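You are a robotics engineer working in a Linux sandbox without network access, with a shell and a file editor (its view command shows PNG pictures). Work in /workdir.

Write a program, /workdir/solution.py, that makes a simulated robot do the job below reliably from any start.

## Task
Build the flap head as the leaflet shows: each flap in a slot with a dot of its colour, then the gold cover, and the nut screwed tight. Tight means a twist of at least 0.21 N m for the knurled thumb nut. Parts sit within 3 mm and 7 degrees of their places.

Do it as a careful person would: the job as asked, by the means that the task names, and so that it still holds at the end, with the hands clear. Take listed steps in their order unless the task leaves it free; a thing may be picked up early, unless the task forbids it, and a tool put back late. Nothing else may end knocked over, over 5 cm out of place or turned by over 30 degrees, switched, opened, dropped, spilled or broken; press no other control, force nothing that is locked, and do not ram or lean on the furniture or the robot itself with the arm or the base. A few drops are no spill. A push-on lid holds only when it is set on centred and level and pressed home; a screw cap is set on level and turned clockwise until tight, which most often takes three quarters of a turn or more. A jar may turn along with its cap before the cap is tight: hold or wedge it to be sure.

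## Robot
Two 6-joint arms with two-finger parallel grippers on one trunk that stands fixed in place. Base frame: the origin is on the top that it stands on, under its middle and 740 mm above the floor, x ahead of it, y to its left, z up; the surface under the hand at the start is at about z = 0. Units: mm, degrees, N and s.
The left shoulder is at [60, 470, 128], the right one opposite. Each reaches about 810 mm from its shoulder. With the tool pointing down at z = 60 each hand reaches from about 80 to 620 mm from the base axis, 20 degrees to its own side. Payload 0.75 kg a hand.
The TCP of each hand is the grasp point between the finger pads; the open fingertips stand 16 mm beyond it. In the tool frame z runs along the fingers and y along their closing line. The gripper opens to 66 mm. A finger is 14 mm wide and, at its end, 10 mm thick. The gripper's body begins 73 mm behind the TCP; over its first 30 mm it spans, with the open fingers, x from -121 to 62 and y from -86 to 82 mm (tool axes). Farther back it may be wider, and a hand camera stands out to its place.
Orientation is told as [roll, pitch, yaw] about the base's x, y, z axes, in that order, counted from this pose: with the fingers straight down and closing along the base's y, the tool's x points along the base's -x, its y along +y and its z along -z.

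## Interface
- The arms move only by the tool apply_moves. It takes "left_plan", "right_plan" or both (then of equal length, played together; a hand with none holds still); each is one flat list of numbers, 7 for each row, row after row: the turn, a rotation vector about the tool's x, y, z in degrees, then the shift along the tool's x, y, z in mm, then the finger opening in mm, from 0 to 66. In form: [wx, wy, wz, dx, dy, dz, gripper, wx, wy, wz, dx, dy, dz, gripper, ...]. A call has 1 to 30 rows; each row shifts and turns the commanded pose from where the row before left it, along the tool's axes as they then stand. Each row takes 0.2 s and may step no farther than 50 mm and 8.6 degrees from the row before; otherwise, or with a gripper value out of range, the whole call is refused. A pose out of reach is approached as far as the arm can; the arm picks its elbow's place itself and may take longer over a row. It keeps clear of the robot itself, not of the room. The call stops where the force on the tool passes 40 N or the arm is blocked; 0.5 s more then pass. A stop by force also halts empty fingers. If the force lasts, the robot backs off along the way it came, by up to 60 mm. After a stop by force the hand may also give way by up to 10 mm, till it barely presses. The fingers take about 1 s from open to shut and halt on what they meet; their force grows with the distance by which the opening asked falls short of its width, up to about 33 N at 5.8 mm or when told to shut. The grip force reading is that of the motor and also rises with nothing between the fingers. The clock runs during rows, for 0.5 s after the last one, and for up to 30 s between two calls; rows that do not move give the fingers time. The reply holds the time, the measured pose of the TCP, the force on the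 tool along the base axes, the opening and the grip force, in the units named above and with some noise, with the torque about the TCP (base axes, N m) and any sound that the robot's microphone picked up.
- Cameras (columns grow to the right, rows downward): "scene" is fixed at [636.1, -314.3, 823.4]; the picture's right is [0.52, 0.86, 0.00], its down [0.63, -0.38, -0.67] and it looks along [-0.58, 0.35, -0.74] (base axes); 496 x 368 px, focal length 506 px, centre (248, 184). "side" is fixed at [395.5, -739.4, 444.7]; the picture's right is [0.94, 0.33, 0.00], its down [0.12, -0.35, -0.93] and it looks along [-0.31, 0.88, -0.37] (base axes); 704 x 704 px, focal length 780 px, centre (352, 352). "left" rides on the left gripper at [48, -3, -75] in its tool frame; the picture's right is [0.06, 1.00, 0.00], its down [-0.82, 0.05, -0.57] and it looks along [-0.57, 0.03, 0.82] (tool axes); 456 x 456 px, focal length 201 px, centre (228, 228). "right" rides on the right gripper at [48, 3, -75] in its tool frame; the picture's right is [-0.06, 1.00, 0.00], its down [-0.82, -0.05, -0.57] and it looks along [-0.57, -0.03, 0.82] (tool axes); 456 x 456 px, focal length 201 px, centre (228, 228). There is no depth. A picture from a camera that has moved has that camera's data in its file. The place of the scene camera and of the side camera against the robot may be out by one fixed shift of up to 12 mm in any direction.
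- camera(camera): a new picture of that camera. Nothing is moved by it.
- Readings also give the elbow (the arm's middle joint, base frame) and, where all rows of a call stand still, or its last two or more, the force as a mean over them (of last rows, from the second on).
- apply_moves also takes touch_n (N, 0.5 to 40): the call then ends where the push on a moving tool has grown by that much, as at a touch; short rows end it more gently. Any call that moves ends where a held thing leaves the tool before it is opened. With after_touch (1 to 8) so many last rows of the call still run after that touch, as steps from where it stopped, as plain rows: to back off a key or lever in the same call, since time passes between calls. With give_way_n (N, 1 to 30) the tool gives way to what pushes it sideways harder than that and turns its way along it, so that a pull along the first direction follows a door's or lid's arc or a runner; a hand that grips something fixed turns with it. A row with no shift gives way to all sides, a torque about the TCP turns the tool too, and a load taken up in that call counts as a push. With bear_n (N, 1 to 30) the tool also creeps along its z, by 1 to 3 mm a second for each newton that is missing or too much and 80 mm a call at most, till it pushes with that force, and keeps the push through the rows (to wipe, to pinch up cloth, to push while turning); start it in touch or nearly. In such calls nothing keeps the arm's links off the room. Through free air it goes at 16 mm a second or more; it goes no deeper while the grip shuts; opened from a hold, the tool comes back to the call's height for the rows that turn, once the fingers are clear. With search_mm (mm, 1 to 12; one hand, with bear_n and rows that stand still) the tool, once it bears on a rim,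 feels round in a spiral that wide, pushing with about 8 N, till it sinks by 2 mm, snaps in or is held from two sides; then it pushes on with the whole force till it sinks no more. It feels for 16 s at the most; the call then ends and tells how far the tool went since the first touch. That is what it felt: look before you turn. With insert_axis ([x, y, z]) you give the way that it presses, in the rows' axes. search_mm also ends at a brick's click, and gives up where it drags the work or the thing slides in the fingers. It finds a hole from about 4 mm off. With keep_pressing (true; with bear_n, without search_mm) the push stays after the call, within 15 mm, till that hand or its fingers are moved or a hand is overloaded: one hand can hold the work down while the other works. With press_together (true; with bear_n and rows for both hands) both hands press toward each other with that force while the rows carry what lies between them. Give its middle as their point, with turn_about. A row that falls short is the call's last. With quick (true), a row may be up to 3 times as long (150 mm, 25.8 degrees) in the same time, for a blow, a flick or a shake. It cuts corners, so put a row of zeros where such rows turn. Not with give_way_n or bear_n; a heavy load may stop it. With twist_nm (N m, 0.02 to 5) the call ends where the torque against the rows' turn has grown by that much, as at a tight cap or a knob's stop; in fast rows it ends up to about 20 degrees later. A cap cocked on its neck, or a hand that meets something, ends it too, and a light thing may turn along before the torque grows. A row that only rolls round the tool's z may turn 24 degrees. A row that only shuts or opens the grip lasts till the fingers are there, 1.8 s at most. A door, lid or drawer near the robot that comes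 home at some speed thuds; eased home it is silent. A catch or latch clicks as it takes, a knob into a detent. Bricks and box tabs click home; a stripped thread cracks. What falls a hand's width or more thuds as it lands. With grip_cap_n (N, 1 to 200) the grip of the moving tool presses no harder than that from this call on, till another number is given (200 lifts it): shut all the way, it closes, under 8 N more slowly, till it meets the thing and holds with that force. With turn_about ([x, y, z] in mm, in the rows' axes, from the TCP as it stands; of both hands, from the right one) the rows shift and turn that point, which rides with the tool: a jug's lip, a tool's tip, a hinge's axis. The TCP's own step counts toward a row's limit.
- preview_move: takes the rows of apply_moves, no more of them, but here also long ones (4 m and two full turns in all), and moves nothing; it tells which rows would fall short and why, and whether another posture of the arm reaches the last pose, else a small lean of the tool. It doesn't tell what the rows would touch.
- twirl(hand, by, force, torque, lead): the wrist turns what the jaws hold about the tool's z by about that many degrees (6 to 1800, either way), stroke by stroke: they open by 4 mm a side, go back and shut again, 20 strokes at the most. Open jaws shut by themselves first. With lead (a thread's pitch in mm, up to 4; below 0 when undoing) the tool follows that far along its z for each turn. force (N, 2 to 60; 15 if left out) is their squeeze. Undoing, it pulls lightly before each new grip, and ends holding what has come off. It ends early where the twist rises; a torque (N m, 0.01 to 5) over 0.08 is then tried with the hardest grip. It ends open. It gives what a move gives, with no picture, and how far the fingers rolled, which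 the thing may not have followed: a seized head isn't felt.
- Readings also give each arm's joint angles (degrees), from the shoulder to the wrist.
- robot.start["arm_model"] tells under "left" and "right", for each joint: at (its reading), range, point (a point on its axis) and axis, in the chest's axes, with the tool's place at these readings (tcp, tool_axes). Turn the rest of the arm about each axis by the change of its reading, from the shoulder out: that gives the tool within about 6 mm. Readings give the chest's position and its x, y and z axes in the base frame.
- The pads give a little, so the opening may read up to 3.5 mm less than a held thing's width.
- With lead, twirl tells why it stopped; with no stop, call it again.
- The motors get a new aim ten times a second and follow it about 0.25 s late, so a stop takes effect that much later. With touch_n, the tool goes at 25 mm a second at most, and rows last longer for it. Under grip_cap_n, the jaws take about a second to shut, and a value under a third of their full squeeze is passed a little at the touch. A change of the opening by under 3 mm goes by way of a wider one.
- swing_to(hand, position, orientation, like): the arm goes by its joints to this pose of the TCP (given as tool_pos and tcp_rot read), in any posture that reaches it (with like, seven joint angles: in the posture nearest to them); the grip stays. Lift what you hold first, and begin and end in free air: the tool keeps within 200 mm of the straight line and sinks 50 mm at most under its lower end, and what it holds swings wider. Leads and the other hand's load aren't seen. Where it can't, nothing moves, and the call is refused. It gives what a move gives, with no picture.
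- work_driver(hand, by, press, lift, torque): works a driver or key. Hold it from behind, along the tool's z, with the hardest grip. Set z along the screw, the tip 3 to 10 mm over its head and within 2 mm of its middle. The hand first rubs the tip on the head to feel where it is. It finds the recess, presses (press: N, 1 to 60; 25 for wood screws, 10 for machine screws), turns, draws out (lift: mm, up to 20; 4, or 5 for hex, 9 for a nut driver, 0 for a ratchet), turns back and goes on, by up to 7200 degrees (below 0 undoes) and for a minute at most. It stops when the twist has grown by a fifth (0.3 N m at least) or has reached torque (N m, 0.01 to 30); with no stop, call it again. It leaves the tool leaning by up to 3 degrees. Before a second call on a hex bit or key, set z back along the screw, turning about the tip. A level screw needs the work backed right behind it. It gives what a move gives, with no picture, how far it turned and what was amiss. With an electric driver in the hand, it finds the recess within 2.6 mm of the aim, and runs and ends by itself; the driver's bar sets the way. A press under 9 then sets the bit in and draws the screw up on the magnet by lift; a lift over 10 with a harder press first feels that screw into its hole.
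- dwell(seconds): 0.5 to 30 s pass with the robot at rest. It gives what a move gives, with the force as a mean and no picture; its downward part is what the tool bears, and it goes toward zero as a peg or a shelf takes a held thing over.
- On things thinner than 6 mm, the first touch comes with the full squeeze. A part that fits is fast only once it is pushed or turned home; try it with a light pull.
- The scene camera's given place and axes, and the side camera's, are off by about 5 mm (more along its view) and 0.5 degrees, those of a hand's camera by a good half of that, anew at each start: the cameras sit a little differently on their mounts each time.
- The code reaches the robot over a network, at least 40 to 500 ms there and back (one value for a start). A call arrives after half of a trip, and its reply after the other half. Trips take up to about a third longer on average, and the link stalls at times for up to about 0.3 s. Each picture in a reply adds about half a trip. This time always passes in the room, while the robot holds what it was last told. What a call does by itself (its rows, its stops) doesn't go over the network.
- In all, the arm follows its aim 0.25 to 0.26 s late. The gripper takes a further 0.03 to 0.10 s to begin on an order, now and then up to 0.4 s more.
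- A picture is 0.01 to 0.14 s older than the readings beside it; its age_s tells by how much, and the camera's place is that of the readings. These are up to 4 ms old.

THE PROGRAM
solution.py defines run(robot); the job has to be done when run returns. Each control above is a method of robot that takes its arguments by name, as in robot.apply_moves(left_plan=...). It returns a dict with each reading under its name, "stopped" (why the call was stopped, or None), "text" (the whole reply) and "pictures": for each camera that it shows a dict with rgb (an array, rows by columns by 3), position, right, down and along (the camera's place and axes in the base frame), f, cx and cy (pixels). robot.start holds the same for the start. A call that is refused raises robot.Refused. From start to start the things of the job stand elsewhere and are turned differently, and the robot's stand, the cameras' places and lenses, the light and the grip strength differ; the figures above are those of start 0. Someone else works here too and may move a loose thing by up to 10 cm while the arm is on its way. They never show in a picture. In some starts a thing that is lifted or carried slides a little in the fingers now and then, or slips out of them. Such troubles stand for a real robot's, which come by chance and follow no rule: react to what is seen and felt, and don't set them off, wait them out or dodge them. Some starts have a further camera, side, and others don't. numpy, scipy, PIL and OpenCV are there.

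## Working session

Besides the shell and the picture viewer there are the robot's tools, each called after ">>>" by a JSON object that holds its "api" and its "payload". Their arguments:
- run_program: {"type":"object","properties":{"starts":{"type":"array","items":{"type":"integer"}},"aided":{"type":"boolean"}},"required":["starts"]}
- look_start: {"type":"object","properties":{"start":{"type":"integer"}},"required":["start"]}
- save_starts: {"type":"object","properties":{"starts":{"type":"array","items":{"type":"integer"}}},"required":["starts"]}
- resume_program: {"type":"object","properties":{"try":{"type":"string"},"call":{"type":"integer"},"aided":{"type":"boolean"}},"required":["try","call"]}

Start 0 reads:
clock: 0.0
left_tool_pos: [300.2, 470.1, 324.2]
left_tcp_rot: [0.1, 0.9, 0.3]
left_ft_force: [-0.2, 0.0, 0.4]
left_ft_torque: [-0.02, -0.01, 0.04]
left_finger_gap: 65.9
left_grasp_force: 0.0
left_joint angles: [0.0, -19.0, 0.0, 91.0, -0.1, 109.0, 0.2]
left_elbow: [19.0, 469.9, 431.4]
right_tool_pos: [254.7, -332.8, 365.5]
right_tcp_rot: [-0.5, 0.7, 0.0]
right_ft_force: [-0.1, 0.5, -0.2]
right_ft_torque: [0.0, 0.02, 0.0]
right_finger_gap: 66.1
right_grasp_force: 0.0
right_joint angles: [35.2, -16.4, 0.0, 80.2, 0.0, 117.2, 35.1]
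right_elbow: [38.4, -488.0, 432.3]
chest position: [0.1, -0.1, 127.9]
chest axes: [[1.0, -0.0002, 0.0], [0.0002, 1.0, 0.0], [0.0, 0.0, 1.0]]
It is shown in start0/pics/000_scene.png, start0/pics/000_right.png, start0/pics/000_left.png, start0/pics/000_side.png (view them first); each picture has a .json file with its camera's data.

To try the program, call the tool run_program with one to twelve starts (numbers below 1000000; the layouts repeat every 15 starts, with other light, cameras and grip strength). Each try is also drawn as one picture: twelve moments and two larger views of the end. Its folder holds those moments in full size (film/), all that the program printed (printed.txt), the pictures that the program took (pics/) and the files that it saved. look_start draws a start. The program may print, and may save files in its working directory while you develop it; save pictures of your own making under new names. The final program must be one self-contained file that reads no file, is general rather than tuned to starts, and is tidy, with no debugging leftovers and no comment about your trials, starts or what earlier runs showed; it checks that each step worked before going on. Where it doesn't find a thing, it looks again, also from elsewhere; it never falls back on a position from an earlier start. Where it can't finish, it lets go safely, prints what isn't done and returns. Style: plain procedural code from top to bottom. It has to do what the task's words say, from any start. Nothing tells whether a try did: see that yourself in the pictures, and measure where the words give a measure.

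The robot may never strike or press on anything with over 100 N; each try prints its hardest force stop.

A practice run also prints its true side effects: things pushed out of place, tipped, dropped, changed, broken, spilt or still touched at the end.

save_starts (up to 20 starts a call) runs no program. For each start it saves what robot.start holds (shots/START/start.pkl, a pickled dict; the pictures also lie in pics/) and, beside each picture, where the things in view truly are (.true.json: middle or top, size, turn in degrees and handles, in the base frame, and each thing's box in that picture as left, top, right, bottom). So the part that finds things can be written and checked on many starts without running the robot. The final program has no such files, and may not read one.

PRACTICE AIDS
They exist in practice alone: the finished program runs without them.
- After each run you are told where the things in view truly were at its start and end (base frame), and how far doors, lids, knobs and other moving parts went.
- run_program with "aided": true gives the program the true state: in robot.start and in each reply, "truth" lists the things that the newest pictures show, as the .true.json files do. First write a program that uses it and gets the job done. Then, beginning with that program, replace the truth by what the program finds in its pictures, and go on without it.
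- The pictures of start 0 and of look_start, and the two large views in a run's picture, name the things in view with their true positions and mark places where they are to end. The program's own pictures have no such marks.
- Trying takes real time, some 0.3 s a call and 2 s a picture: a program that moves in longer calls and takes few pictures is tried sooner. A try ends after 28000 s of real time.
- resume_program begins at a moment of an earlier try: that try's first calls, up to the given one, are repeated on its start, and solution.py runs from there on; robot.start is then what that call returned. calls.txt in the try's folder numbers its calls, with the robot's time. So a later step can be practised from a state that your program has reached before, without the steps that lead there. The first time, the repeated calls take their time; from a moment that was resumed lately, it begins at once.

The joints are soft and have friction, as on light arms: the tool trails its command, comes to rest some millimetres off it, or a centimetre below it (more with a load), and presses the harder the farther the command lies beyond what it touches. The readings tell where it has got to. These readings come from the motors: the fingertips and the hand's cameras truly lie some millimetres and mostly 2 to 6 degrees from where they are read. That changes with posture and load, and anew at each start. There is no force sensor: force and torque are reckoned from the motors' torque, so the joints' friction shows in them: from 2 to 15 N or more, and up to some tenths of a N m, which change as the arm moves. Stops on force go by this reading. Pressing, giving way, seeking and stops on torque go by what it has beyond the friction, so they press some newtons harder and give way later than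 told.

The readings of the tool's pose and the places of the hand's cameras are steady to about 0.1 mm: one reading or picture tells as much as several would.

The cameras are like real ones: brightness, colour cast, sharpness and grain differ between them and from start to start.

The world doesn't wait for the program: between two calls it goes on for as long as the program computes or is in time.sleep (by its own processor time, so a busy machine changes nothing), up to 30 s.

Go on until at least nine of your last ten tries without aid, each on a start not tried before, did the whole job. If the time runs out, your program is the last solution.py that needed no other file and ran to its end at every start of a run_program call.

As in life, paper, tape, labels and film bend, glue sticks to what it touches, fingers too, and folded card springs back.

```bash
cd /workdir && ls -laR . | head -50 && cat start0/pics/*.json
```

```text
.:
total 16
drwxr-xr-x  4 agent agent 4096 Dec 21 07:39 .
drwxr-xr-x 22 root  root  4096 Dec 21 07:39 ..
drwxr-xr-x  2 agent agent 4096 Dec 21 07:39 pics
drwxr-xr-x  3 agent agent 4096 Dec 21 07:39 start0

./pics:
total 8
drwxr-xr-x 2 agent agent 4096 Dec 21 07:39 .
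drwxr-xr-x 4 agent agent 4096 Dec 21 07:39 ..

./start0:
total 12
drwxr-xr-x 3 agent agent 4096 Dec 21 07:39 .
drwxr-xr-x 4 agent agent 4096 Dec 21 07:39 ..
drwxr-xr-x 2 agent agent 4096 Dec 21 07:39 pics

./start0/pics:
total 1468
drwxr-xr-x 2 agent agent   4096 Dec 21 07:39 .
drwxr-xr-x 3 agent agent   4096 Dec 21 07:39 ..
-rw-r--r-- 1 agent agent    193 Jan  1  1970 000_left.json
-rw-r--r-- 1 agent agent 249927 Jan  1  1970 000_left.png
-rw-r--r-- 1 agent agent    197 Jan  1  1970 000_right.json
-rw-r--r-- 1 agent agent 254001 Jan  1  1970 000_right.png
-rw-r--r-- 1 agent agent    195 Jan  1  1970 000_scene.json
-rw-r--r-- 1 agent agent 291869 Jan  1  1970 000_scene.png
-rw-r--r-- 1 agent agent    194 Jan  1  1970 000_side.json
-rw-r--r-- 1 agent agent 671107 Jan  1  1970 000_side.png
{"position": [254.7, 467.7, 400.5], "right": [-0.0649, 0.9978, 0.0035], "down": [0.8253, 0.0518, 0.5624], "along": [0.561, 0.0394, -0.8269], "f": 201.3, "cx": 228.0, "cy": 228.0, "age_s": 0.03}{"position": [208.0, -328.9, 440.5], "right": [0.0585, 0.9983, -0.0095], "down": [0.8234, -0.0428, 0.5658], "along": [0.5645, -0.041, -0.8244], "f": 201.3, "cx": 228.0, "cy": 228.0, "age_s": 0.042}{"position": [636.1, -314.3, 823.4], "right": [0.5174, 0.8558, 0.0], "down": [0.6331, -0.3828, -0.6728], "along": [-0.5757, 0.3481, -0.7399], "f": 505.5, "cx": 248.0, "cy": 184.0, "age_s": 0.046}{"position": [395.5, -739.4, 444.7], "right": [0.9435, 0.3315, 0.0], "down": [0.1222, -0.3477, -0.9296], "along": [-0.3081, 0.877, -0.3686], "f": 779.9, "cx": 352.0, "cy": 352.0, "age_s": 0.034}
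```

View /workdir/start0/pics/000_scene.png

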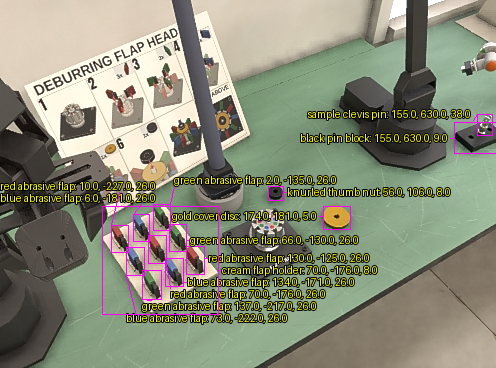

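View /workdir/start0/pics/000_side.png

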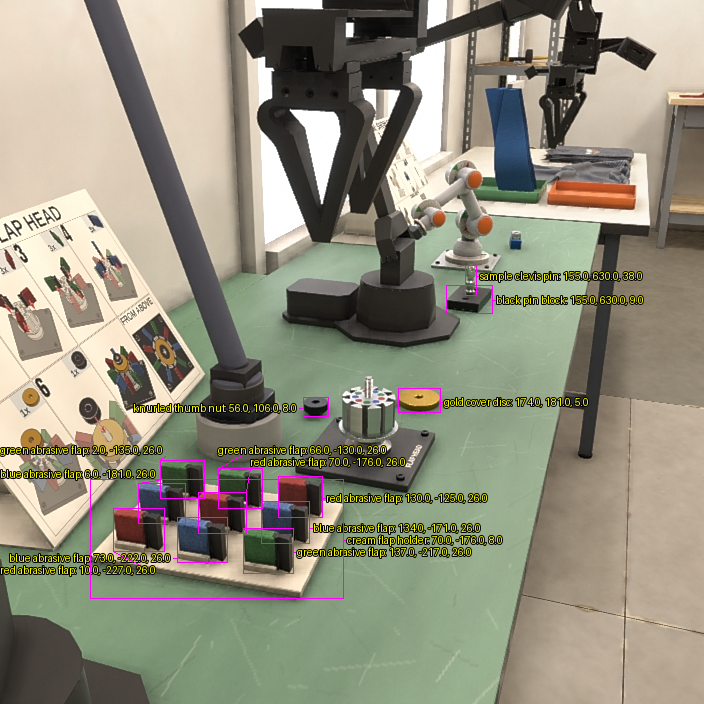

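View /workdir/start0/pics/000_right.png

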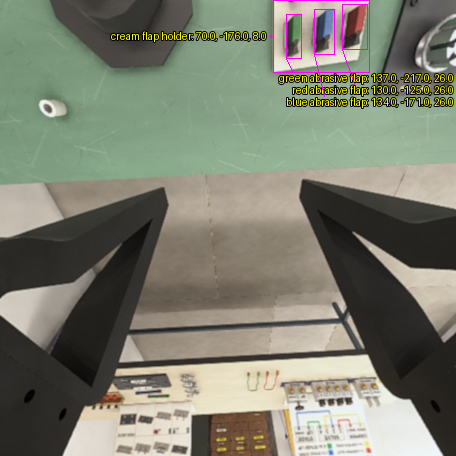

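View /workdir/start0/pics/000_left.png

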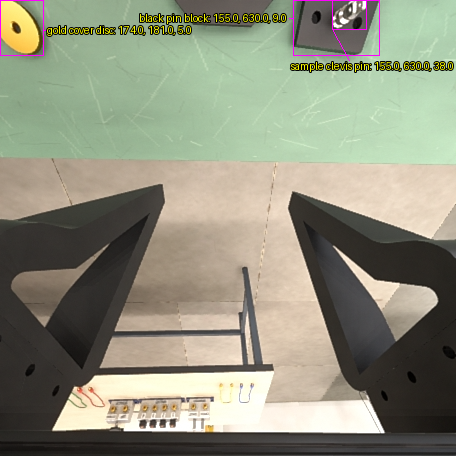

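>>> {"api": "save_starts", "payload": {"starts": [0,1,2,3,4,5,6,7,8,9,10,11,12,13,14]}}

```text
shots/0: start.pkl, pics/000_scene.true.json, pics/000_right.true.json, pics/000_left.true.json, pics/000_side.true.json
shots/1: start.pkl, pics/000_scene.true.json, pics/000_right.true.json, pics/000_left.true.json, pics/000_side.true.json
shots/2: start.pkl, pics/000_scene.true.json, pics/000_right.true.json, pics/000_left.true.json, pics/000_side.true.json
shots/3: start.pkl, pics/000_scene.true.json, pics/000_right.true.json, pics/000_left.true.json, pics/000_side.true.json
shots/4: start.pkl, pics/000_scene.true.json, pics/000_right.true.json, pics/000_left.true.json, pics/000_side.true.json
shots/5: start.pkl, pics/000_scene.true.json, pics/000_right.true.json, pics/000_left.true.json, pics/000_side.true.json
shots/6: start.pkl, pics/000_scene.true.json, pics/000_right.true.json, pics/000_left.true.json, pics/000_side.true.json
shots/7: start.pkl, pics/000_scene.true.json, pics/000_right.true.json, pics/000_left.true.json, pics/000_side.true.json
shots/8: start.pkl, pics/000_scene.true.json, pics/000_right.true.json, pics/000_left.true.json, pics/000_side.true.json
shots/9: start.pkl, pics/000_scene.true.json, pics/000_right.true.json, pics/000_left.true.json, pics/000_side.true.json
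shots/10: start.pkl, pics/000_scene.true.json, pics/000_right.true.json, pics/000_left.true.json, pics/000_side.true.json
shots/11: start.pkl, pics/000_scene.true.json, pics/000_right.true.json, pics/000_left.true.json, pics/000_side.true.json
shots/12: start.pkl, pics/000_scene.true.json, pics/000_right.true.json, pics/000_left.true.json, pics/000_side.true.json
shots/13: start.pkl, pics/000_scene.true.json, pics/000_right.true.json, pics/000_left.true.json, pics/000_side.true.json
shots/14: start.pkl, pics/000_scene.true.json, pics/000_right.true.json, pics/000_left.true.json, pics/000_side.true.json
```

```bash
cd /workdir && nproc && free -g && python3 -c "import sys,numpy,scipy,cv2,PIL;print(sys.version,numpy.__version__,scipy.__version__,cv2.__version__)"; pip list 2>/dev/null | head -50
```

```text
2
               total        used        free      shared  buff/cache   available
Mem:               3           0           3           0           0           3
Swap:              0           0           0
3.13.15 (main, Aug  5 2026, 12:25:43) [GCC 15.3.0] 2.3.5 1.16.1 4.12.0
```

```bash
cd /workdir && ls shots/0 shots/0/pics && cat shots/0/pics/000_side.true.json && echo && python3 -c "
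import pickle
s=pickle.load(open('shots/0/start.pkl','rb'))
for k,v in s.items():
    if k=='pictures':
        for c,p in v.items(): print(c,{a:(b.shape if a=='rgb' else b) for a,b in p.items()})
    else: print(k,':',v)
"
```

```text
shots/0:
pics
start.pkl

shots/0/pics:
000_left.json
000_left.png
000_left.true.json
000_right.json
000_right.png
000_right.true.json
000_scene.json
000_scene.png
000_scene.true.json
000_side.json
000_side.png
000_side.true.json
{"time_s": 0.0, "things": [{"name": "red abrasive flap", "centre": [70.0, -176.0, 26.0], "size": [43.0, 12.0, 35.0], "yaw": -175.0, "tilt": 0, "foot_top_z": [8.0, 43.0], "box": [198, 492, 246, 533]}, {"name": "green abrasive flap", "centre": [137.0, -217.0, 26.0], "size": [43.0, 12.0, 35.0], "yaw": -175.0, "tilt": 0, "foot_top_z": [8.0, 43.0], "box": [243, 528, 293, 573]}, {"name": "blue abrasive flap", "centre": [6.0, -181.0, 26.0], "size": [43.0, 12.0, 35.0], "yaw": -175.0, "tilt": 0, "foot_top_z": [8.0, 43.0], "box": [138, 483, 185, 523]}, {"name": "red abrasive flap", "centre": [130.0, -125.0, 26.0], "size": [43.0, 12.0, 35.0], "yaw": -175.0, "tilt": 0, "foot_top_z": [8.0, 43.0], "box": [278, 476, 322, 517]}, {"name": "green abrasive flap", "centre": [66.0, -130.0, 26.0], "size": [43.0, 12.0, 35.0], "yaw": -175.0, "tilt": 0, "foot_top_z": [8.0, 43.0], "box": [218, 468, 262, 508]}, {"name": "blue abrasive flap", "centre": [73.0, -222.0, 26.0], "size": [43.0, 12.0, 35.0], "yaw": -175.0, "tilt": 0, "foot_top_z": [8.0, 43.0], "box": [177, 517, 227, 562]}, {"name": "red abrasive flap", "centre": [10.0, -227.0, 26.0], "size": [43.0, 12.0, 35.0], "yaw": -175.0, "tilt": 0, "foot_top_z": [8.0, 43.0], "box": [113, 508, 164, 551]}, {"name": "green abrasive flap", "centre": [2.0, -135.0, 26.0], "size": [43.0, 12.0, 35.0],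 "yaw": -175.0, "tilt": 0, "foot_top_z": [8.0, 43.0], "box": [160, 460, 204, 498]}, {"name": "blue abrasive flap", "centre": [134.0, -171.0, 26.0], "size": [43.0, 12.0, 35.0], "yaw": -175.0, "tilt": 0, "foot_top_z": [8.0, 43.0], "box": [261, 501, 309, 543]}, {"name": "gold cover disc", "centre": [174.0, 181.0, 5.0], "size": [56.0, 53.0, 9.0], "yaw": 63.0, "tilt": 0, "foot_top_z": [0.0, 9.0], "box": [398, 388, 440, 412]}, {"name": "knurled thumb nut", "centre": [56.0, 106.0, 8.0], "size": [32.0, 30.0, 16.0], "yaw": 79.0, "tilt": 0, "foot_top_z": [0.0, 16.0], "box": [303, 397, 328, 416]}, {"name": "sample clevis pin", "centre": [155.0, 630.0, 38.0], "size": [18.0, 18.0, 68.0], "yaw": 110.0, "tilt": 0, "foot_top_z": [4.0, 72.0], "box": [465, 265, 476, 295]}, {"name": "black pin block", "centre": [155.0, 630.0, 9.0], "size": [100.0, 60.0, 18.0], "yaw": 86.0, "tilt": 0, "foot_top_z": [0.0, 18.0], "box": [446, 285, 492, 313]}, {"name": "cream flap holder", "centre": [70.0, -176.0, 8.0], "size": [144.0, 204.0, 15.0], "yaw": 95.0, "tilt": 0, "foot_top_z": [0.0, 15.0], "box": [90, 479, 343, 598]}]}
stopped : None
text : clock: 0.0
left_tool_pos: [300.2, 470.1, 324.2]
left_tcp_rot: [0.1, 0.9, 0.3]
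left_ft_force: [-0.2, 0.0, 0.4]
left_ft_torque: [-0.02, -0.01, 0.04]
left_finger_gap: 65.9
left_grasp_force: 0.0
left_joint angles: [0.0, -19.0, 0.0, 91.0, -0.1, 109.0, 0.2]
left_elbow: [19.0, 469.9, 431.4]
right_tool_pos: [254.7, -332.8, 365.5]
right_tcp_rot: [-0.5, 0.7, 0.0]
right_ft_force: [-0.1, 0.5, -0.2]
right_ft_torque: [0.0, 0.02, 0.0]
right_finger_gap: 66.1
right_grasp_force: 0.0
right_joint angles: [35.2, -16.4, 0.0, 80.2, 0.0, 117.2, 35.1]
right_elbow: [38.4, -488.0, 432.3]
chest position: [0.1, -0.1, 127.9]
chest axes: [[1.0, -0.0002, 0.0], [0.0002, 1.0, 0.0], [0.0, 0.0, 1.0]]
clock : 0.0
left_tool_pos : [300.2, 470.1, 324.2]
left_tcp_rot : [0.1, 0.9, 0.3]
left_ft_force : [-0.2, 0.0, 0.4]
left_ft_torque : [-0.02, -0.01, 0.04]
left_finger_gap : 65.9
left_grasp_force : 0.0
left_joint angles : [0.0, -19.0, 0.0, 91.0, -0.1, 109.0, 0.2]
left_elbow : [19.0, 469.9, 431.4]
right_tool_pos : [254.7, -332.8, 365.5]
right_tcp_rot : [-0.5, 0.7, 0.0]
right_ft_force : [-0.1, 0.5, -0.2]
right_ft_torque : [0.0, 0.02, 0.0]
right_finger_gap : 66.1
right_grasp_force : 0.0
right_joint angles : [35.2, -16.4, 0.0, 80.2, 0.0, 117.2, 35.1]
right_elbow : [38.4, -488.0, 432.3]
chest position : [0.1, -0.1, 127.9]
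chest axes : [[1.0, -0.0002, 0.0], [0.0002, 1.0, 0.0], [0.0, 0.0, 1.0]]
scene {'position': array([ 636.1, -314.3,  823.4]), 'right': array([0.5174, 0.8558, 0.    ]), 'down': array([ 0.6331, -0.3828, -0.6728]), 'along': array([-0.5757,  0.3481, -0.7399]), 'f': 505.5, 'cx': 248.0, 'cy': 184.0, 'age_s': 0.046, 'rgb': (368, 496, 3)}
right {'position': array([ 208. , -328.9,  440.5]), 'right': array([ 0.0585,  0.9983, -0.0095]), 'down': array([ 0.8234, -0.0428,  0.5658]), 'along': array([ 0.5645, -0.041 , -0.8244]), 'f': 201.3, 'cx': 228.0, 'cy': 228.0, 'age_s': 0.042, 'rgb': (456, 456, 3)}
left {'position': array([254.7, 467.7, 400.5]), 'right': array([-0.0649,  0.9978,  0.0035]), 'down': array([0.8253, 0.0518, 0.5624]), 'along': array([ 0.561 ,  0.0394, -0.8269]), 'f': 201.3, 'cx': 228.0, 'cy': 228.0, 'age_s': 0.03, 'rgb': (456, 456, 3)}
side {'position': array([ 395.5, -739.4,  444.7]), 'right': array([0.9435, 0.3315, 0.    ]), 'down': array([ 0.1222, -0.3477, -0.9296]), 'along': array([-0.3081,  0.877 , -0.3686]), 'f': 779.9, 'cx': 352.0, 'cy': 352.0, 'age_s': 0.034, 'rgb': (704, 704, 3)}
arm_model : {'left': {'at': [0.0, -19.05, 0.0, 91.0, -0.12, 109.03, 0.18], 'range': [[-175.0, 175.0], [-104.0, 70.0], [0.0, 0.0], [2.0, 178.0], [-175.0, 175.0], [-105.0, 126.0], [-175.0, 175.0]], 'point': [[60.0, 470.0, -48.0], [60.0, 470.0, 0.0], [60.0, 470.0, 0.0], [18.4, 470.0, 303.0], [208.6, 470.0, 365.0], [303.6, 470.0, 396.0], [301.8, 470.2, 291.2]], 'axis': [[0.0, 0.0, -1.0], [0.0001, 1.0, 0.0], [0.0, 0.0, 0.0], [0.0001, 1.0, 0.0], [-0.9508, 0.0001, -0.3097], [-0.0005, 1.0, 0.0019], [0.0171, -0.0019, 0.9999]], 'slides': [False, False, False, False, False, False, False], 'tcp': [300.3, 470.4, 196.2], 'tool_axes': [[-0.9999, -0.0046, 0.0163], [-0.0045, 1.0, 0.002], [-0.0164, 0.0019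, -0.9999]]}, 'right': {'at': [35.17, -16.44, 0.0, 80.19, 0.0, 117.17, 35.08], 'range': [[-175.0, 175.0], [-104.0, 70.0], [0.0, 0.0], [2.0, 178.0], [-175.0, 175.0], [-105.0, 126.0], [-175.0, 175.0]], 'point': [[60.0, -470.0, -48.0], [60.0, -470.0, 0.0], [60.0, -470.0, 0.0], [37.3, -486.0, 304.6], [183.9, -382.7, 393.1], [257.2, -331.1, 437.3], [255.8, -332.0, 332.6]], 'axis': [[0.0, 0.0, 1.0], [-0.576, 0.8175, 0.0], [0.0, 0.0, 0.0], [-0.576, 0.8175, 0.0], [0.7331, 0.5166, 0.4424], [-0.576, 0.8175, 0.0], [-0.0131, -0.0092, -0.9999]], 'slides': [False, False, False, False, False, False, False], 'tcp': [254.7, -332.9, 237.6], 'tool_axes': [[-0.9999, -0.0006, 0.0123], [-0.0007, 1.0, -0.0092], [-0.0123, -0.0092, -0.9999]]}}
```

```bash
cd /workdir && mkdir -p tmp && cat > tmp/m.py <<'E'
import pickle,json,numpy as np,cv2
ims=[]
for i in range(15):
    s=pickle.load(open(f'shots/{i}/start.pkl','rb'))
    P=s['pictures']
    print(i,list(P),s['left_tool_pos'],s['left_tcp_rot'],s['right_tool_pos'],s['right_tcp_rot'],P['scene']['position'],P['scene']['along'],P['scene']['f'],P['right']['f'],P['left']['f'], P['side']['position'] if 'side' in P else None)
    T={}
    for c in P:
        for t in json.load(open(f'shots/{i}/pics/000_{c}.true.json'))['things']:
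            T[(t['name'],tuple(t['centre']))]=t
    for k,t in sorted(T.items()):
        if 'abrasive' not in k[0]: print('    ',t['name'],t['centre'],t['size'],t['yaw'])
    print('    ',[(k[0][0],k[1][:2],t['yaw']) for k,t in T.items() if 'abrasive' in k[0]])
    ims.append(P['scene']['rgb'])
ims.append(ims[0]*0)
m=np.vstack([np.hstack(ims[r*4:r*4+4]) for r in range(4)])
cv2.imwrite('tmp/scenes.png',m[:,:,::-1])
E
python3 tmp/m.py
```

```text
0 ['scene', 'right', 'left', 'side'] [300.2, 470.1, 324.2] [0.1, 0.9, 0.3] [254.7, -332.8, 365.5] [-0.5, 0.7, 0.0] [ 636.1 -314.3  823.4] [-0.5757  0.3481 -0.7399] 505.5 201.3 201.3 [ 395.5 -739.4  444.7]
     black pin block [155.0, 630.0, 9.0] [100.0, 60.0, 18.0] 86.0
     cream flap holder [70.0, -176.0, 8.0] [144.0, 204.0, 15.0] 95.0
     gold cover disc [174.0, 181.0, 5.0] [56.0, 53.0, 9.0] 63.0
     knurled thumb nut [56.0, 106.0, 8.0] [32.0, 30.0, 16.0] 79.0
     sample clevis pin [155.0, 630.0, 38.0] [18.0, 18.0, 68.0] 110.0
     [('r', (70.0, -176.0), -175.0), ('g', (137.0, -217.0), -175.0), ('b', (6.0, -181.0), -175.0), ('r', (130.0, -125.0), -175.0), ('g', (66.0, -130.0), -175.0), ('b', (73.0, -222.0), -175.0), ('r', (10.0, -227.0), -175.0), ('g', (2.0, -135.0), -175.0), ('b', (134.0, -171.0), -175.0)]
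1 ['scene', 'right', 'left', 'side'] [396.7, 469.1, 294.2] [0.1, 1.2, -0.2] [375.8, -391.8, 301.8] [-0.3, 1.0, 0.0] [-131.6 -602.6  835.7] [ 0.4006  0.6052 -0.6879] 433.6 201.3 201.3 [338.  930.8 433.9]
     black pin block [155.0, 680.0, 9.0] [100.0, 60.0, 18.0] 86.0
     gold cover disc [232.0, 252.0, 5.0] [56.0, 53.0, 9.0] 121.0
     knurled thumb nut [43.0, 215.0, 8.0] [32.0, 30.0, 16.0] 117.0
     new element [215.0, -580.0, 15.0] [25.0, 25.0, 30.0] 90.0
     sample clevis pin [155.0, 680.0, 38.0] [18.0, 18.0, 68.0] 110.0
     [('r', (91.0, -159.0), -167.0), ('g', (164.0, -189.0), -167.0), ('b', (29.0, -173.0), -167.0), ('r', (143.0, -99.0), -167.0), ('g', (81.0, -114.0), -167.0), ('b', (102.0, -204.0), -167.0), ('r', (40.0, -218.0), -167.0), ('g', (19.0, -129.0), -167.0), ('b', (154.0, -144.0), -167.0)]
2 ['scene', 'right', 'left', 'side'] [300.0, 469.2, 324.0] [0.1, 1.0, -0.5] [283.3, -380.8, 348.3] [-0.3, 0.9, -0.1] [461.  502.5 916.6] [-0.2941 -0.5599 -0.7746] 505.5 201.3 201.3 [ 645.4 -696.3  377.5]
     black pin block [155.0, 630.0, 9.0] [100.0, 60.0, 18.0] 86.0
     gold cover disc [261.0, 134.0, 5.0] [56.0, 53.0, 9.0] 55.0
     knurled thumb nut [136.0, 215.0, 8.0] [32.0, 30.0, 16.0] 60.0
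     new element [215.0, -630.0, 15.0] [25.0, 25.0, 30.0] 90.0
     sample clevis pin [155.0, 630.0, 38.0] [18.0, 18.0, 68.0] 110.0
     [('r', (63.0, -186.0), -169.0), ('g', (135.0, -219.0), -169.0), ('b', (0.0, -198.0), -169.0), ('r', (118.0, -129.0), -169.0), ('g', (55.0, -141.0), -169.0), ('b', (72.0, -231.0), -169.0), ('r', (9.0, -243.0), -169.0), ('g', (-8.0, -153.0), -169.0), ('b', (126.0, -174.0), -169.0)]
3 ['scene', 'right', 'left', 'side'] [396.2, 468.3, 272.0] [0.1, 1.1, 0.0] [296.3, -369.7, 279.2] [-0.4, 0.9, 0.0] [983.7 784.3 836.8] [-0.6015 -0.6074 -0.5189] 505.5 201.3 201.3 [639.  825.8 338.9]
     black pin block [155.0, 630.0, 9.0] [100.0, 60.0, 18.0] 86.0
     cream flap holder [77.0, -162.0, 8.0] [144.0, 204.0, 15.0] 76.0
     gold cover disc [247.0, 143.0, 5.0] [56.0, 53.0, 9.0] 127.0
     knurled thumb nut [103.0, 126.0, 8.0] [32.0, 30.0, 16.0] 107.0
     new element [215.0, -630.0, 15.0] [25.0, 25.0, 30.0] 90.0
     sample clevis pin [155.0, 630.0, 38.0] [18.0, 18.0, 68.0] 110.0
     [('r', (77.0, -162.0), 166.0), ('g', (127.0, -223.0), 166.0), ('b', (15.0, -146.0), 166.0), ('r', (150.0, -134.0), 166.0), ('g', (88.0, -118.0), 166.0), ('b', (65.0, -207.0), 166.0), ('r', (3.0, -191.0), 166.0), ('g', (26.0, -102.0), 166.0), ('b', (139.0, -178.0), 166.0)]
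4 ['scene', 'right', 'left', 'side'] [396.7, 470.1, 293.9] [0.1, 1.2, -0.1] [287.8, -348.6, 300.8] [-0.4, 0.8, -0.1] [563.9 495.4 900.4] [-0.4278 -0.5114 -0.7453] 505.5 201.3 201.3 [ 1059.4 -1192.6   834.5]
     cream flap holder [101.0, -148.0, 8.0] [144.0, 204.0, 15.0] 94.0
     gold cover disc [138.0, 202.0, 5.0] [56.0, 53.0, 9.0] 96.0
     knurled thumb nut [21.0, 212.0, 8.0] [32.0, 30.0, 16.0] 109.0
     new element [165.0, -580.0, 15.0] [25.0, 25.0, 30.0] 90.0
     sample clevis pin [105.0, 680.0, 38.0] [18.0, 18.0, 68.0] 110.0
     [('r', (101.0, -148.0), -176.0), ('g', (168.0, -190.0), -176.0), ('b', (37.0, -152.0), -176.0), ('r', (162.0, -98.0), -176.0), ('g', (98.0, -102.0), -176.0), ('b', (104.0, -194.0), -176.0), ('r', (40.0, -198.0), -176.0), ('g', (34.0, -106.0), -176.0), ('b', (165.0, -144.0), -176.0)]
5 ['scene', 'right', 'left', 'side'] [300.1, 470.9, 317.2] [-0.1, 1.0, 0.0] [287.0, -304.8, 323.1] [-0.5, 0.8, 0.1] [634.1 638.6 659.4] [-0.49   -0.659  -0.5706] 505.5 201.3 201.3 [ 582.5 -633.3  444. ]
     black pin block [155.0, 630.0, 9.0] [100.0, 60.0, 18.0] 86.0
     cream flap holder [99.0, -161.0, 8.0] [144.0, 204.0, 15.0] 98.0
     gold cover disc [271.0, 227.0, 5.0] [56.0, 53.0, 9.0] 78.0
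     knurled thumb nut [114.0, 149.0, 8.0] [32.0, 30.0, 16.0] 94.0
     sample clevis pin [155.0, 630.0, 38.0] [18.0, 18.0, 68.0] 110.0
     [('r', (99.0, -161.0), -172.0), ('g', (168.0, -198.0), -172.0), ('b', (35.0, -169.0), -172.0), ('r', (156.0, -106.0), -172.0), ('g', (93.0, -115.0), -172.0), ('b', (105.0, -206.0), -172.0), ('r', (42.0, -215.0), -172.0), ('g', (29.0, -124.0), -172.0), ('b', (162.0, -152.0), -172.0)]
6 ['scene', 'right', 'left', 'side'] [396.4, 467.9, 272.5] [0.1, 1.1, 0.0] [344.7, -455.1, 279.4] [-0.1, 1.0, 0.1] [ 490.8 -545.9  914.9] [-0.3245  0.5672 -0.757 ] 505.5 201.3 201.3 [712.1 760.9 407.7]
     black pin block [155.0, 680.0, 9.0] [100.0, 60.0, 18.0] 86.0
     clear filter bowl [185.0, -780.0, 92.0] [49.0, 48.0, 79.0] 90.0
     gold cover disc [288.0, 143.0, 5.0] [56.0, 53.0, 9.0] 79.0
     knurled thumb nut [5.0, 241.0, 8.0] [32.0, 30.0, 16.0] 105.0
     new element [215.0, -580.0, 15.0] [25.0, 25.0, 30.0] 90.0
     sample clevis pin [155.0, 680.0, 38.0] [18.0, 18.0, 68.0] 110.0
     [('r', (93.0, -190.0), 149.0), ('g', (125.0, -262.0), 149.0), ('b', (38.0, -157.0), 149.0), ('r', (172.0, -183.0), 149.0), ('g', (117.0, -150.0), 149.0), ('b', (70.0, -230.0), 149.0), ('r', (15.0, -197.0), 149.0), ('g', (62.0, -118.0), 149.0), ('b', (148.0, -222.0), 149.0)]
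7 ['scene', 'right', 'left', 'side'] [340.6, 242.8, 253.2] [0.7, 0.9, -0.1] [395.5, -469.1, 246.1] [-0.1, 1.1, 0.4] [-339.1 -560.2  755.8] [ 0.465   0.5743 -0.6737] 468.5 201.3 201.3 [-279.   599.2  469.2]
     cream flap holder [210.0, 151.0, 8.0] [144.0, 204.0, 15.0] -75.0
     gold cover disc [3.0, -255.0, 5.0] [56.0, 53.0, 9.0] -103.0
     knurled thumb nut [146.0, -251.0, 8.0] [32.0, 30.0, 16.0] -79.0
     leaflet [488.0, -29.0, 133.0] [420.0, 193.0, 265.0] -100.0
     [('r', (210.0, 151.0), 15.0), ('g', (137.0, 179.0), 15.0), ('b', (272.0, 167.0), 15.0), ('r', (160.0, 90.0), 15.0), ('g', (222.0, 107.0), 15.0), ('b', (199.0, 196.0), 15.0), ('r', (261.0, 212.0), 15.0), ('g', (284.0, 123.0), 15.0), ('b', (149.0, 135.0), 15.0)]
8 ['scene', 'right', 'left', 'side'] [300.2, 468.9, 324.3] [0.1, 0.9, 0.0] [280.7, -311.0, 351.1] [-0.7, 0.9, 0.0] [ 758.5  786.6 1003.4] [-0.4256 -0.6072 -0.671 ] 505.5 201.3 201.3 [816.  642.9 367.3]
     black pin block [155.0, 680.0, 9.0] [100.0, 60.0, 18.0] 86.0
     cream flap holder [143.0, -193.0, 8.0] [144.0, 204.0, 15.0] 123.0
     gold cover disc [251.0, 266.0, 5.0] [56.0, 53.0, 9.0] 117.0
     knurled thumb nut [122.0, 298.0, 8.0] [32.0, 30.0, 16.0] 52.0
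     new element [215.0, -580.0, 15.0] [25.0, 25.0, 30.0] 90.0
     sample clevis pin [155.0, 680.0, 38.0] [18.0, 18.0, 68.0] 110.0
     [('r', (143.0, -193.0), -147.0), ('g', (221.0, -197.0), -147.0), ('b', (89.0, -227.0), -147.0), ('r', (172.0, -119.0), -147.0), ('g', (118.0, -154.0), -147.0), ('b', (168.0, -231.0), -147.0), ('r', (114.0, -266.0), -147.0), ('g', (64.0, -188.0), -147.0), ('b', (197.0, -158.0), -147.0)]
9 ['scene', 'right', 'left', 'side'] [396.4, 469.6, 293.5] [0.1, 1.1, -0.4] [377.2, -433.9, 299.8] [-0.1, 1.0, 0.0] [ 558.3 -356.3  984.9] [-0.4359  0.3837 -0.8141] 505.5 201.3 201.3 [299.2 911.3 521. ]
     gold cover disc [106.0, 297.0, 5.0] [56.0, 53.0, 9.0] 73.0
     knurled thumb nut [68.0, 224.0, 8.0] [32.0, 30.0, 16.0] 120.0
     new element [165.0, -580.0, 15.0] [25.0, 25.0, 30.0] 90.0
     sample clevis pin [105.0, 680.0, 38.0] [18.0, 18.0, 68.0] 110.0
     [('r', (91.0, -163.0), 159.0), ('g', (135.0, -229.0), 159.0), ('b', (32.0, -140.0), 159.0), ('r', (168.0, -143.0), 159.0), ('g', (108.0, -120.0), 159.0), ('b', (75.0, -206.0), 159.0), ('r', (15.0, -183.0), 159.0), ('g', (48.0, -97.0), 159.0), ('b', (151.0, -186.0), 159.0)]
10 ['scene', 'right', 'left', 'side'] [300.6, 469.0, 324.1] [0.1, 0.9, -0.6] [283.6, -377.3, 357.6] [-0.4, 0.9, -0.1] [433.6 638.2 822.1] [-0.345 -0.623 -0.702] 505.5 201.3 201.3 [1315.6 -945.8  804.9]
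     black pin block [105.0, 680.0, 9.0] [100.0, 60.0, 18.0] 86.0
     gold cover disc [82.0, 301.0, 5.0] [56.0, 53.0, 9.0] 118.0
     knurled thumb nut [41.0, 171.0, 8.0] [32.0, 30.0, 16.0] 96.0
     new element [165.0, -580.0, 15.0] [25.0, 25.0, 30.0] 90.0
     sample clevis pin [105.0, 680.0, 38.0] [18.0, 18.0, 68.0] 110.0
     [('r', (76.0, -174.0), -164.0), ('g', (150.0, -201.0), -164.0), ('b', (15.0, -192.0), -164.0), ('r', (125.0, -113.0), -164.0), ('g', (64.0, -130.0), -164.0), ('b', (89.0, -218.0), -164.0), ('r', (27.0, -236.0), -164.0), ('g', (2.0, -147.0), -164.0), ('b', (138.0, -157.0), -164.0)]
11 ['scene', 'right', 'left', 'side'] [300.5, 470.6, 324.3] [0.0, 1.0, 0.0] [299.6, -360.0, 340.9] [-0.4, 0.9, 0.0] [ 764.2  700.4 1072.5] [-0.4692 -0.5221 -0.7122] 505.5 201.3 201.3 [ 618.4 -985.4  699.8]
     black pin block [155.0, 680.0, 9.0] [100.0, 60.0, 18.0] 86.0
     cream flap holder [73.0, -186.0, 8.0] [144.0, 204.0, 15.0] 128.0
     gold cover disc [301.0, 194.0, 5.0] [56.0, 53.0, 9.0] 83.0
     knurled thumb nut [112.0, 244.0, 8.0] [32.0, 30.0, 16.0] 53.0
     new element [215.0, -580.0, 15.0] [25.0, 25.0, 30.0] 90.0
     sample clevis pin [155.0, 680.0, 38.0] [18.0, 18.0, 68.0] 110.0
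     [('r', (73.0, -186.0), -142.0), ('g', (152.0, -183.0), -142.0), ('b', (22.0, -225.0), -142.0), ('r', (95.0, -110.0), -142.0), ('g', (45.0, -149.0), -142.0), ('b', (101.0, -222.0), -142.0), ('r', (51.0, -261.0), -142.0), ('g', (-6.0, -189.0), -142.0), ('b', (123.0, -146.0), -142.0)]
12 ['scene', 'right', 'left', 'side'] [394.9, 468.8, 246.6] [0.1, 1.2, -0.2] [405.5, -440.0, 253.8] [-0.1, 1.0, 0.0] [ 915.1 1232.1 1123.3] [-0.4113 -0.7097 -0.5719] 505.5 201.3 201.3 [ 853.7 -555.1  543.3]
     black pin block [155.0, 630.0, 9.0] [100.0, 60.0, 18.0] 86.0
     gold cover disc [238.0, 241.0, 5.0] [56.0, 53.0, 9.0] 113.0
     knurled thumb nut [123.0, 239.0, 8.0] [32.0, 30.0, 16.0] 85.0
     new element [215.0, -630.0, 15.0] [25.0, 25.0, 30.0] 90.0
     sample clevis pin [155.0, 630.0, 38.0] [18.0, 18.0, 68.0] 110.0
     [('r', (152.0, -162.0), -167.0), ('g', (225.0, -192.0), -167.0), ('b', (90.0, -177.0), -167.0), ('r', (204.0, -102.0), -167.0), ('g', (142.0, -117.0), -167.0), ('b', (163.0, -207.0), -167.0), ('r', (101.0, -221.0), -167.0), ('g', (79.0, -132.0), -167.0), ('b', (215.0, -147.0), -167.0)]
13 ['scene', 'right', 'left', 'side'] [300.3, 470.3, 324.1] [-0.1, 1.0, -0.1] [257.8, -330.2, 369.4] [-0.5, 0.8, 0.0] [522.4 540.5 849. ] [-0.3735 -0.5939 -0.7126] 505.5 201.3 201.3 [ 304.2 -742.7  511.2]
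     black pin block [155.0, 630.0, 9.0] [100.0, 60.0, 18.0] 86.0
     cream flap holder [73.0, -166.0, 8.0] [144.0, 204.0, 15.0] 89.0
     gold cover disc [198.0, 146.0, 5.0] [56.0, 53.0, 9.0] 117.0
     knurled thumb nut [100.0, 206.0, 8.0] [32.0, 30.0, 16.0] 76.0
     sample clevis pin [155.0, 630.0, 38.0] [18.0, 18.0, 68.0] 110.0
     [('r', (72.0, -166.0), 179.0), ('g', (135.0, -214.0), 179.0), ('b', (8.0, -165.0), 179.0), ('r', (137.0, -122.0), 179.0), ('g', (73.0, -120.0), 179.0), ('b', (71.0, -212.0), 179.0), ('r', (7.0, -211.0), 179.0), ('g', (9.0, -119.0), 179.0), ('b', (136.0, -168.0), 179.0)]
14 ['scene', 'right', 'left', 'side'] [395.9, 468.5, 248.7] [0.1, 1.0, 0.0] [321.0, -393.3, 255.1] [-0.3, 0.8, 0.0] [581.5 697.9 704.2] [-0.4218 -0.7146 -0.5581] 505.5 201.3 201.3 [ 564.4 -776.2  398.3]
     black pin block [155.0, 630.0, 9.0] [100.0, 60.0, 18.0] 86.0
     cream flap holder [71.0, -181.0, 8.0] [144.0, 204.0, 15.0] 92.0
     gold cover disc [271.0, 166.0, 5.0] [56.0, 53.0, 9.0] 53.0
     knurled thumb nut [137.0, 215.0, 8.0] [32.0, 30.0, 16.0] 103.0
     new element [215.0, -630.0, 15.0] [25.0, 25.0, 30.0] 90.0
     sample clevis pin [155.0, 630.0, 38.0] [18.0, 18.0, 68.0] 110.0
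     [('r', (70.0, -181.0), -178.0), ('g', (136.0, -225.0), -178.0), ('b', (7.0, -184.0), -178.0), ('r', (133.0, -133.0), -178.0), ('g', (69.0, -135.0), -178.0), ('b', (72.0, -227.0), -178.0), ('r', (8.0, -230.0), -178.0), ('g', (5.0, -138.0), -178.0), ('b', (134.0, -179.0), -178.0)]
```

View /workdir/tmp/scenes.png

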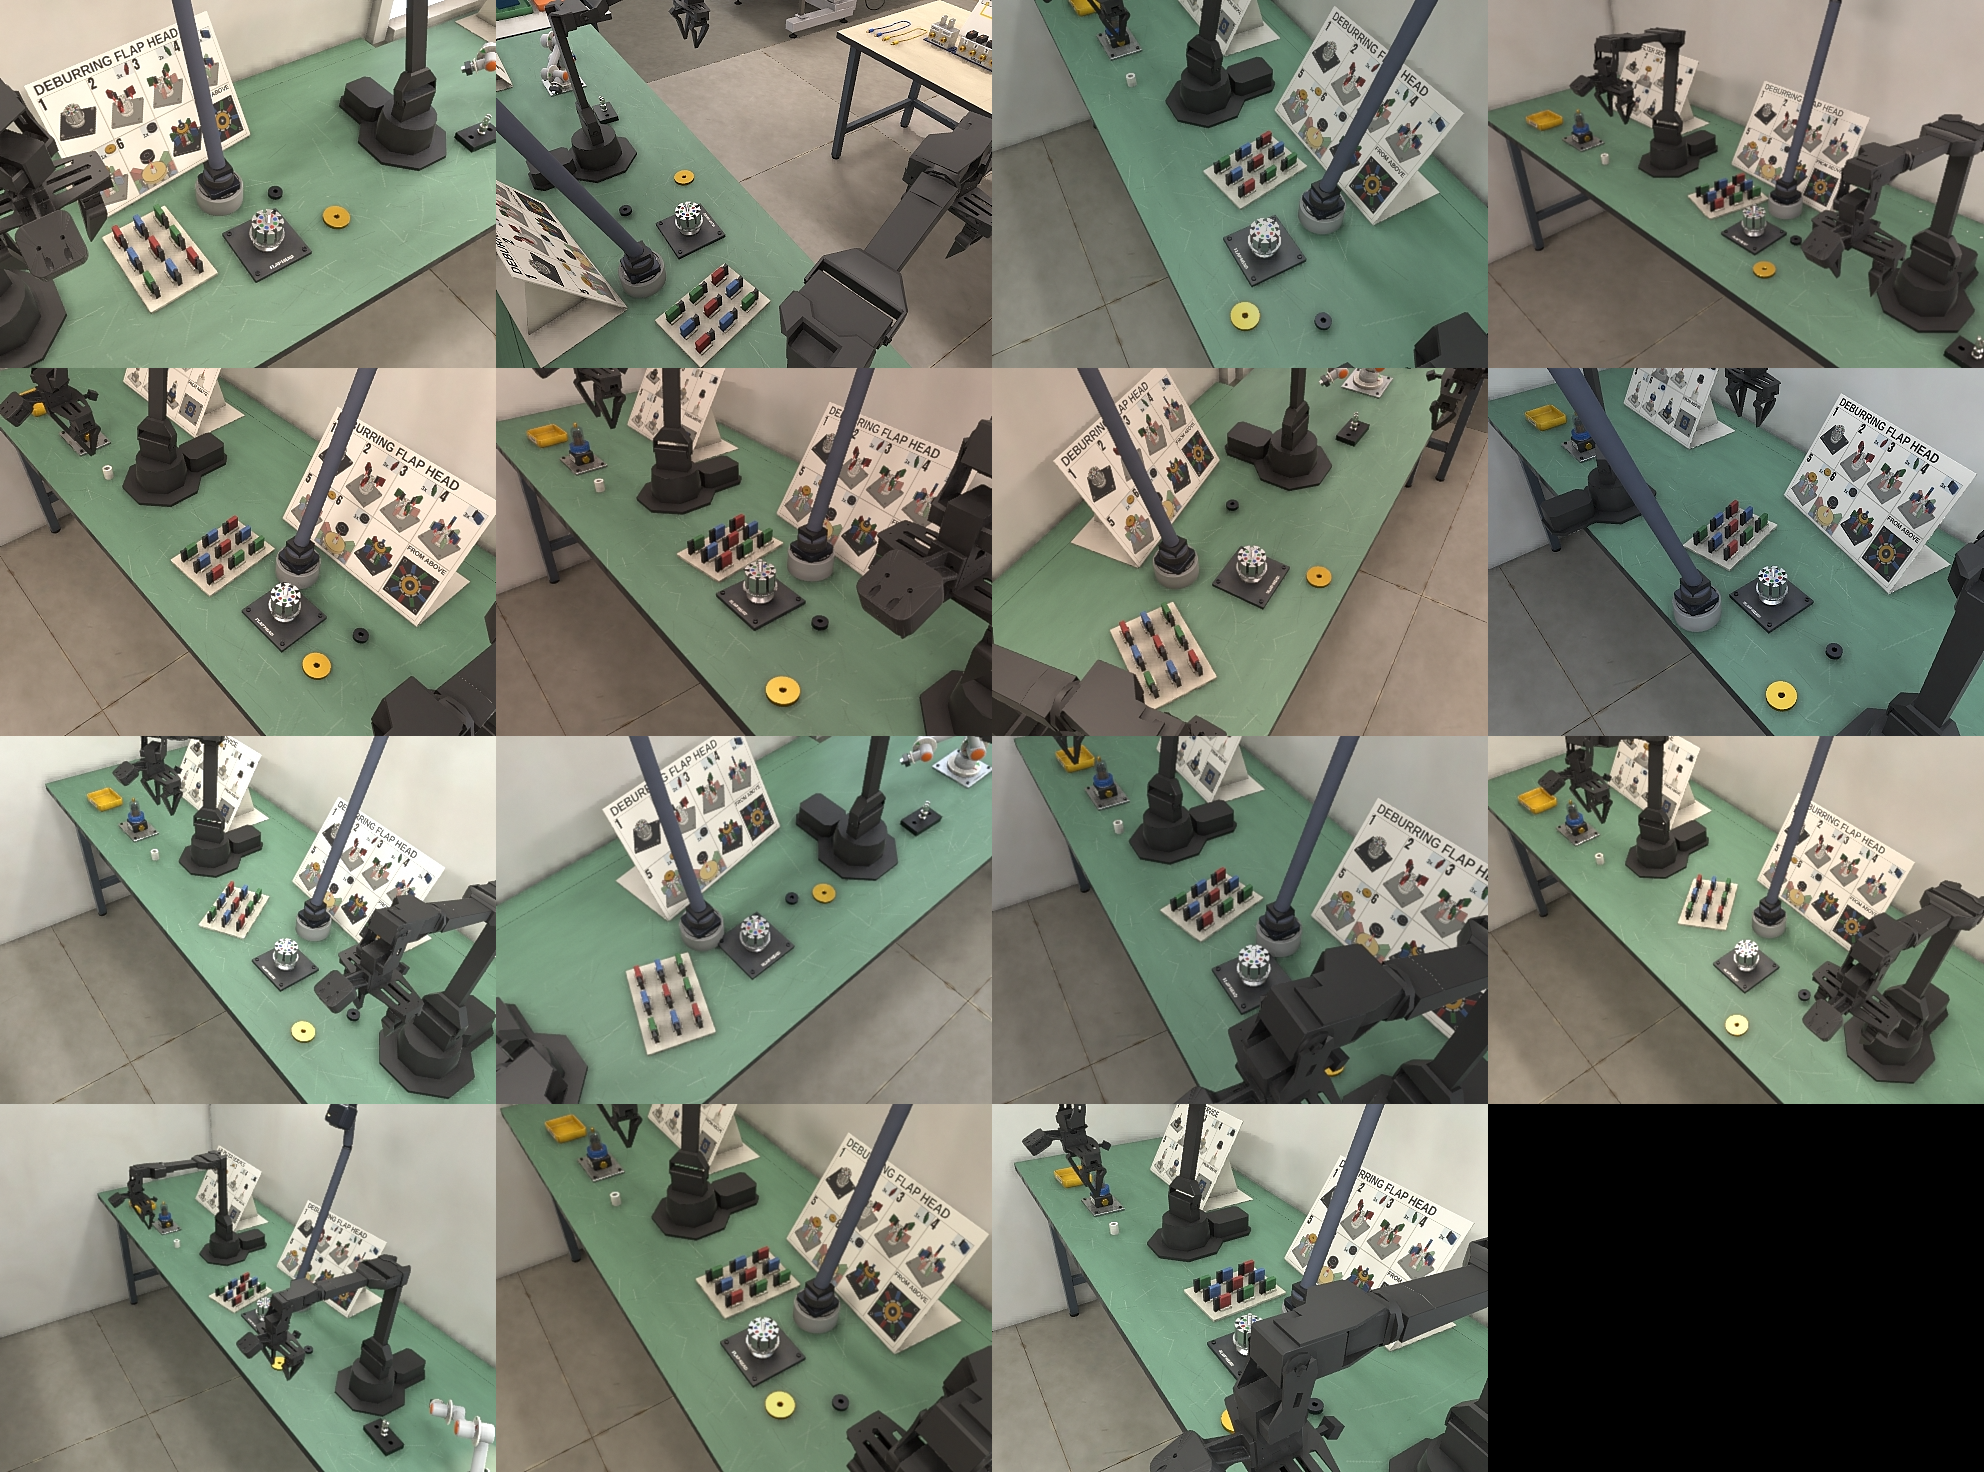

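```bash
cd /workdir && cat > tmp/m2.py <<'E'
import pickle,json,numpy as np,cv2
ims=[]
for i in range(15):
    s=pickle.load(open(f'shots/{i}/start.pkl','rb'))
    P=s['pictures']
    ims.append(cv2.resize(P['side']['rgb'],(500,500),interpolation=cv2.INTER_AREA))
ims.append(ims[0]*0)
m=np.vstack([np.hstack(ims[r*4:r*4+4]) for r in range(4)])
cv2.imwrite('tmp/sides.png',m[:,:,::-1])
s=pickle.load(open(f'shots/0/start.pkl','rb'))
im=s['pictures']['side']['rgb'][350:610,80:460]
cv2.imwrite('tmp/z.png',cv2.resize(im,None,fx=4,fy=4,interpolation=cv2.INTER_CUBIC)[:,:,::-1])
E
python3 tmp/m2.py
```

```text
(no output)
```

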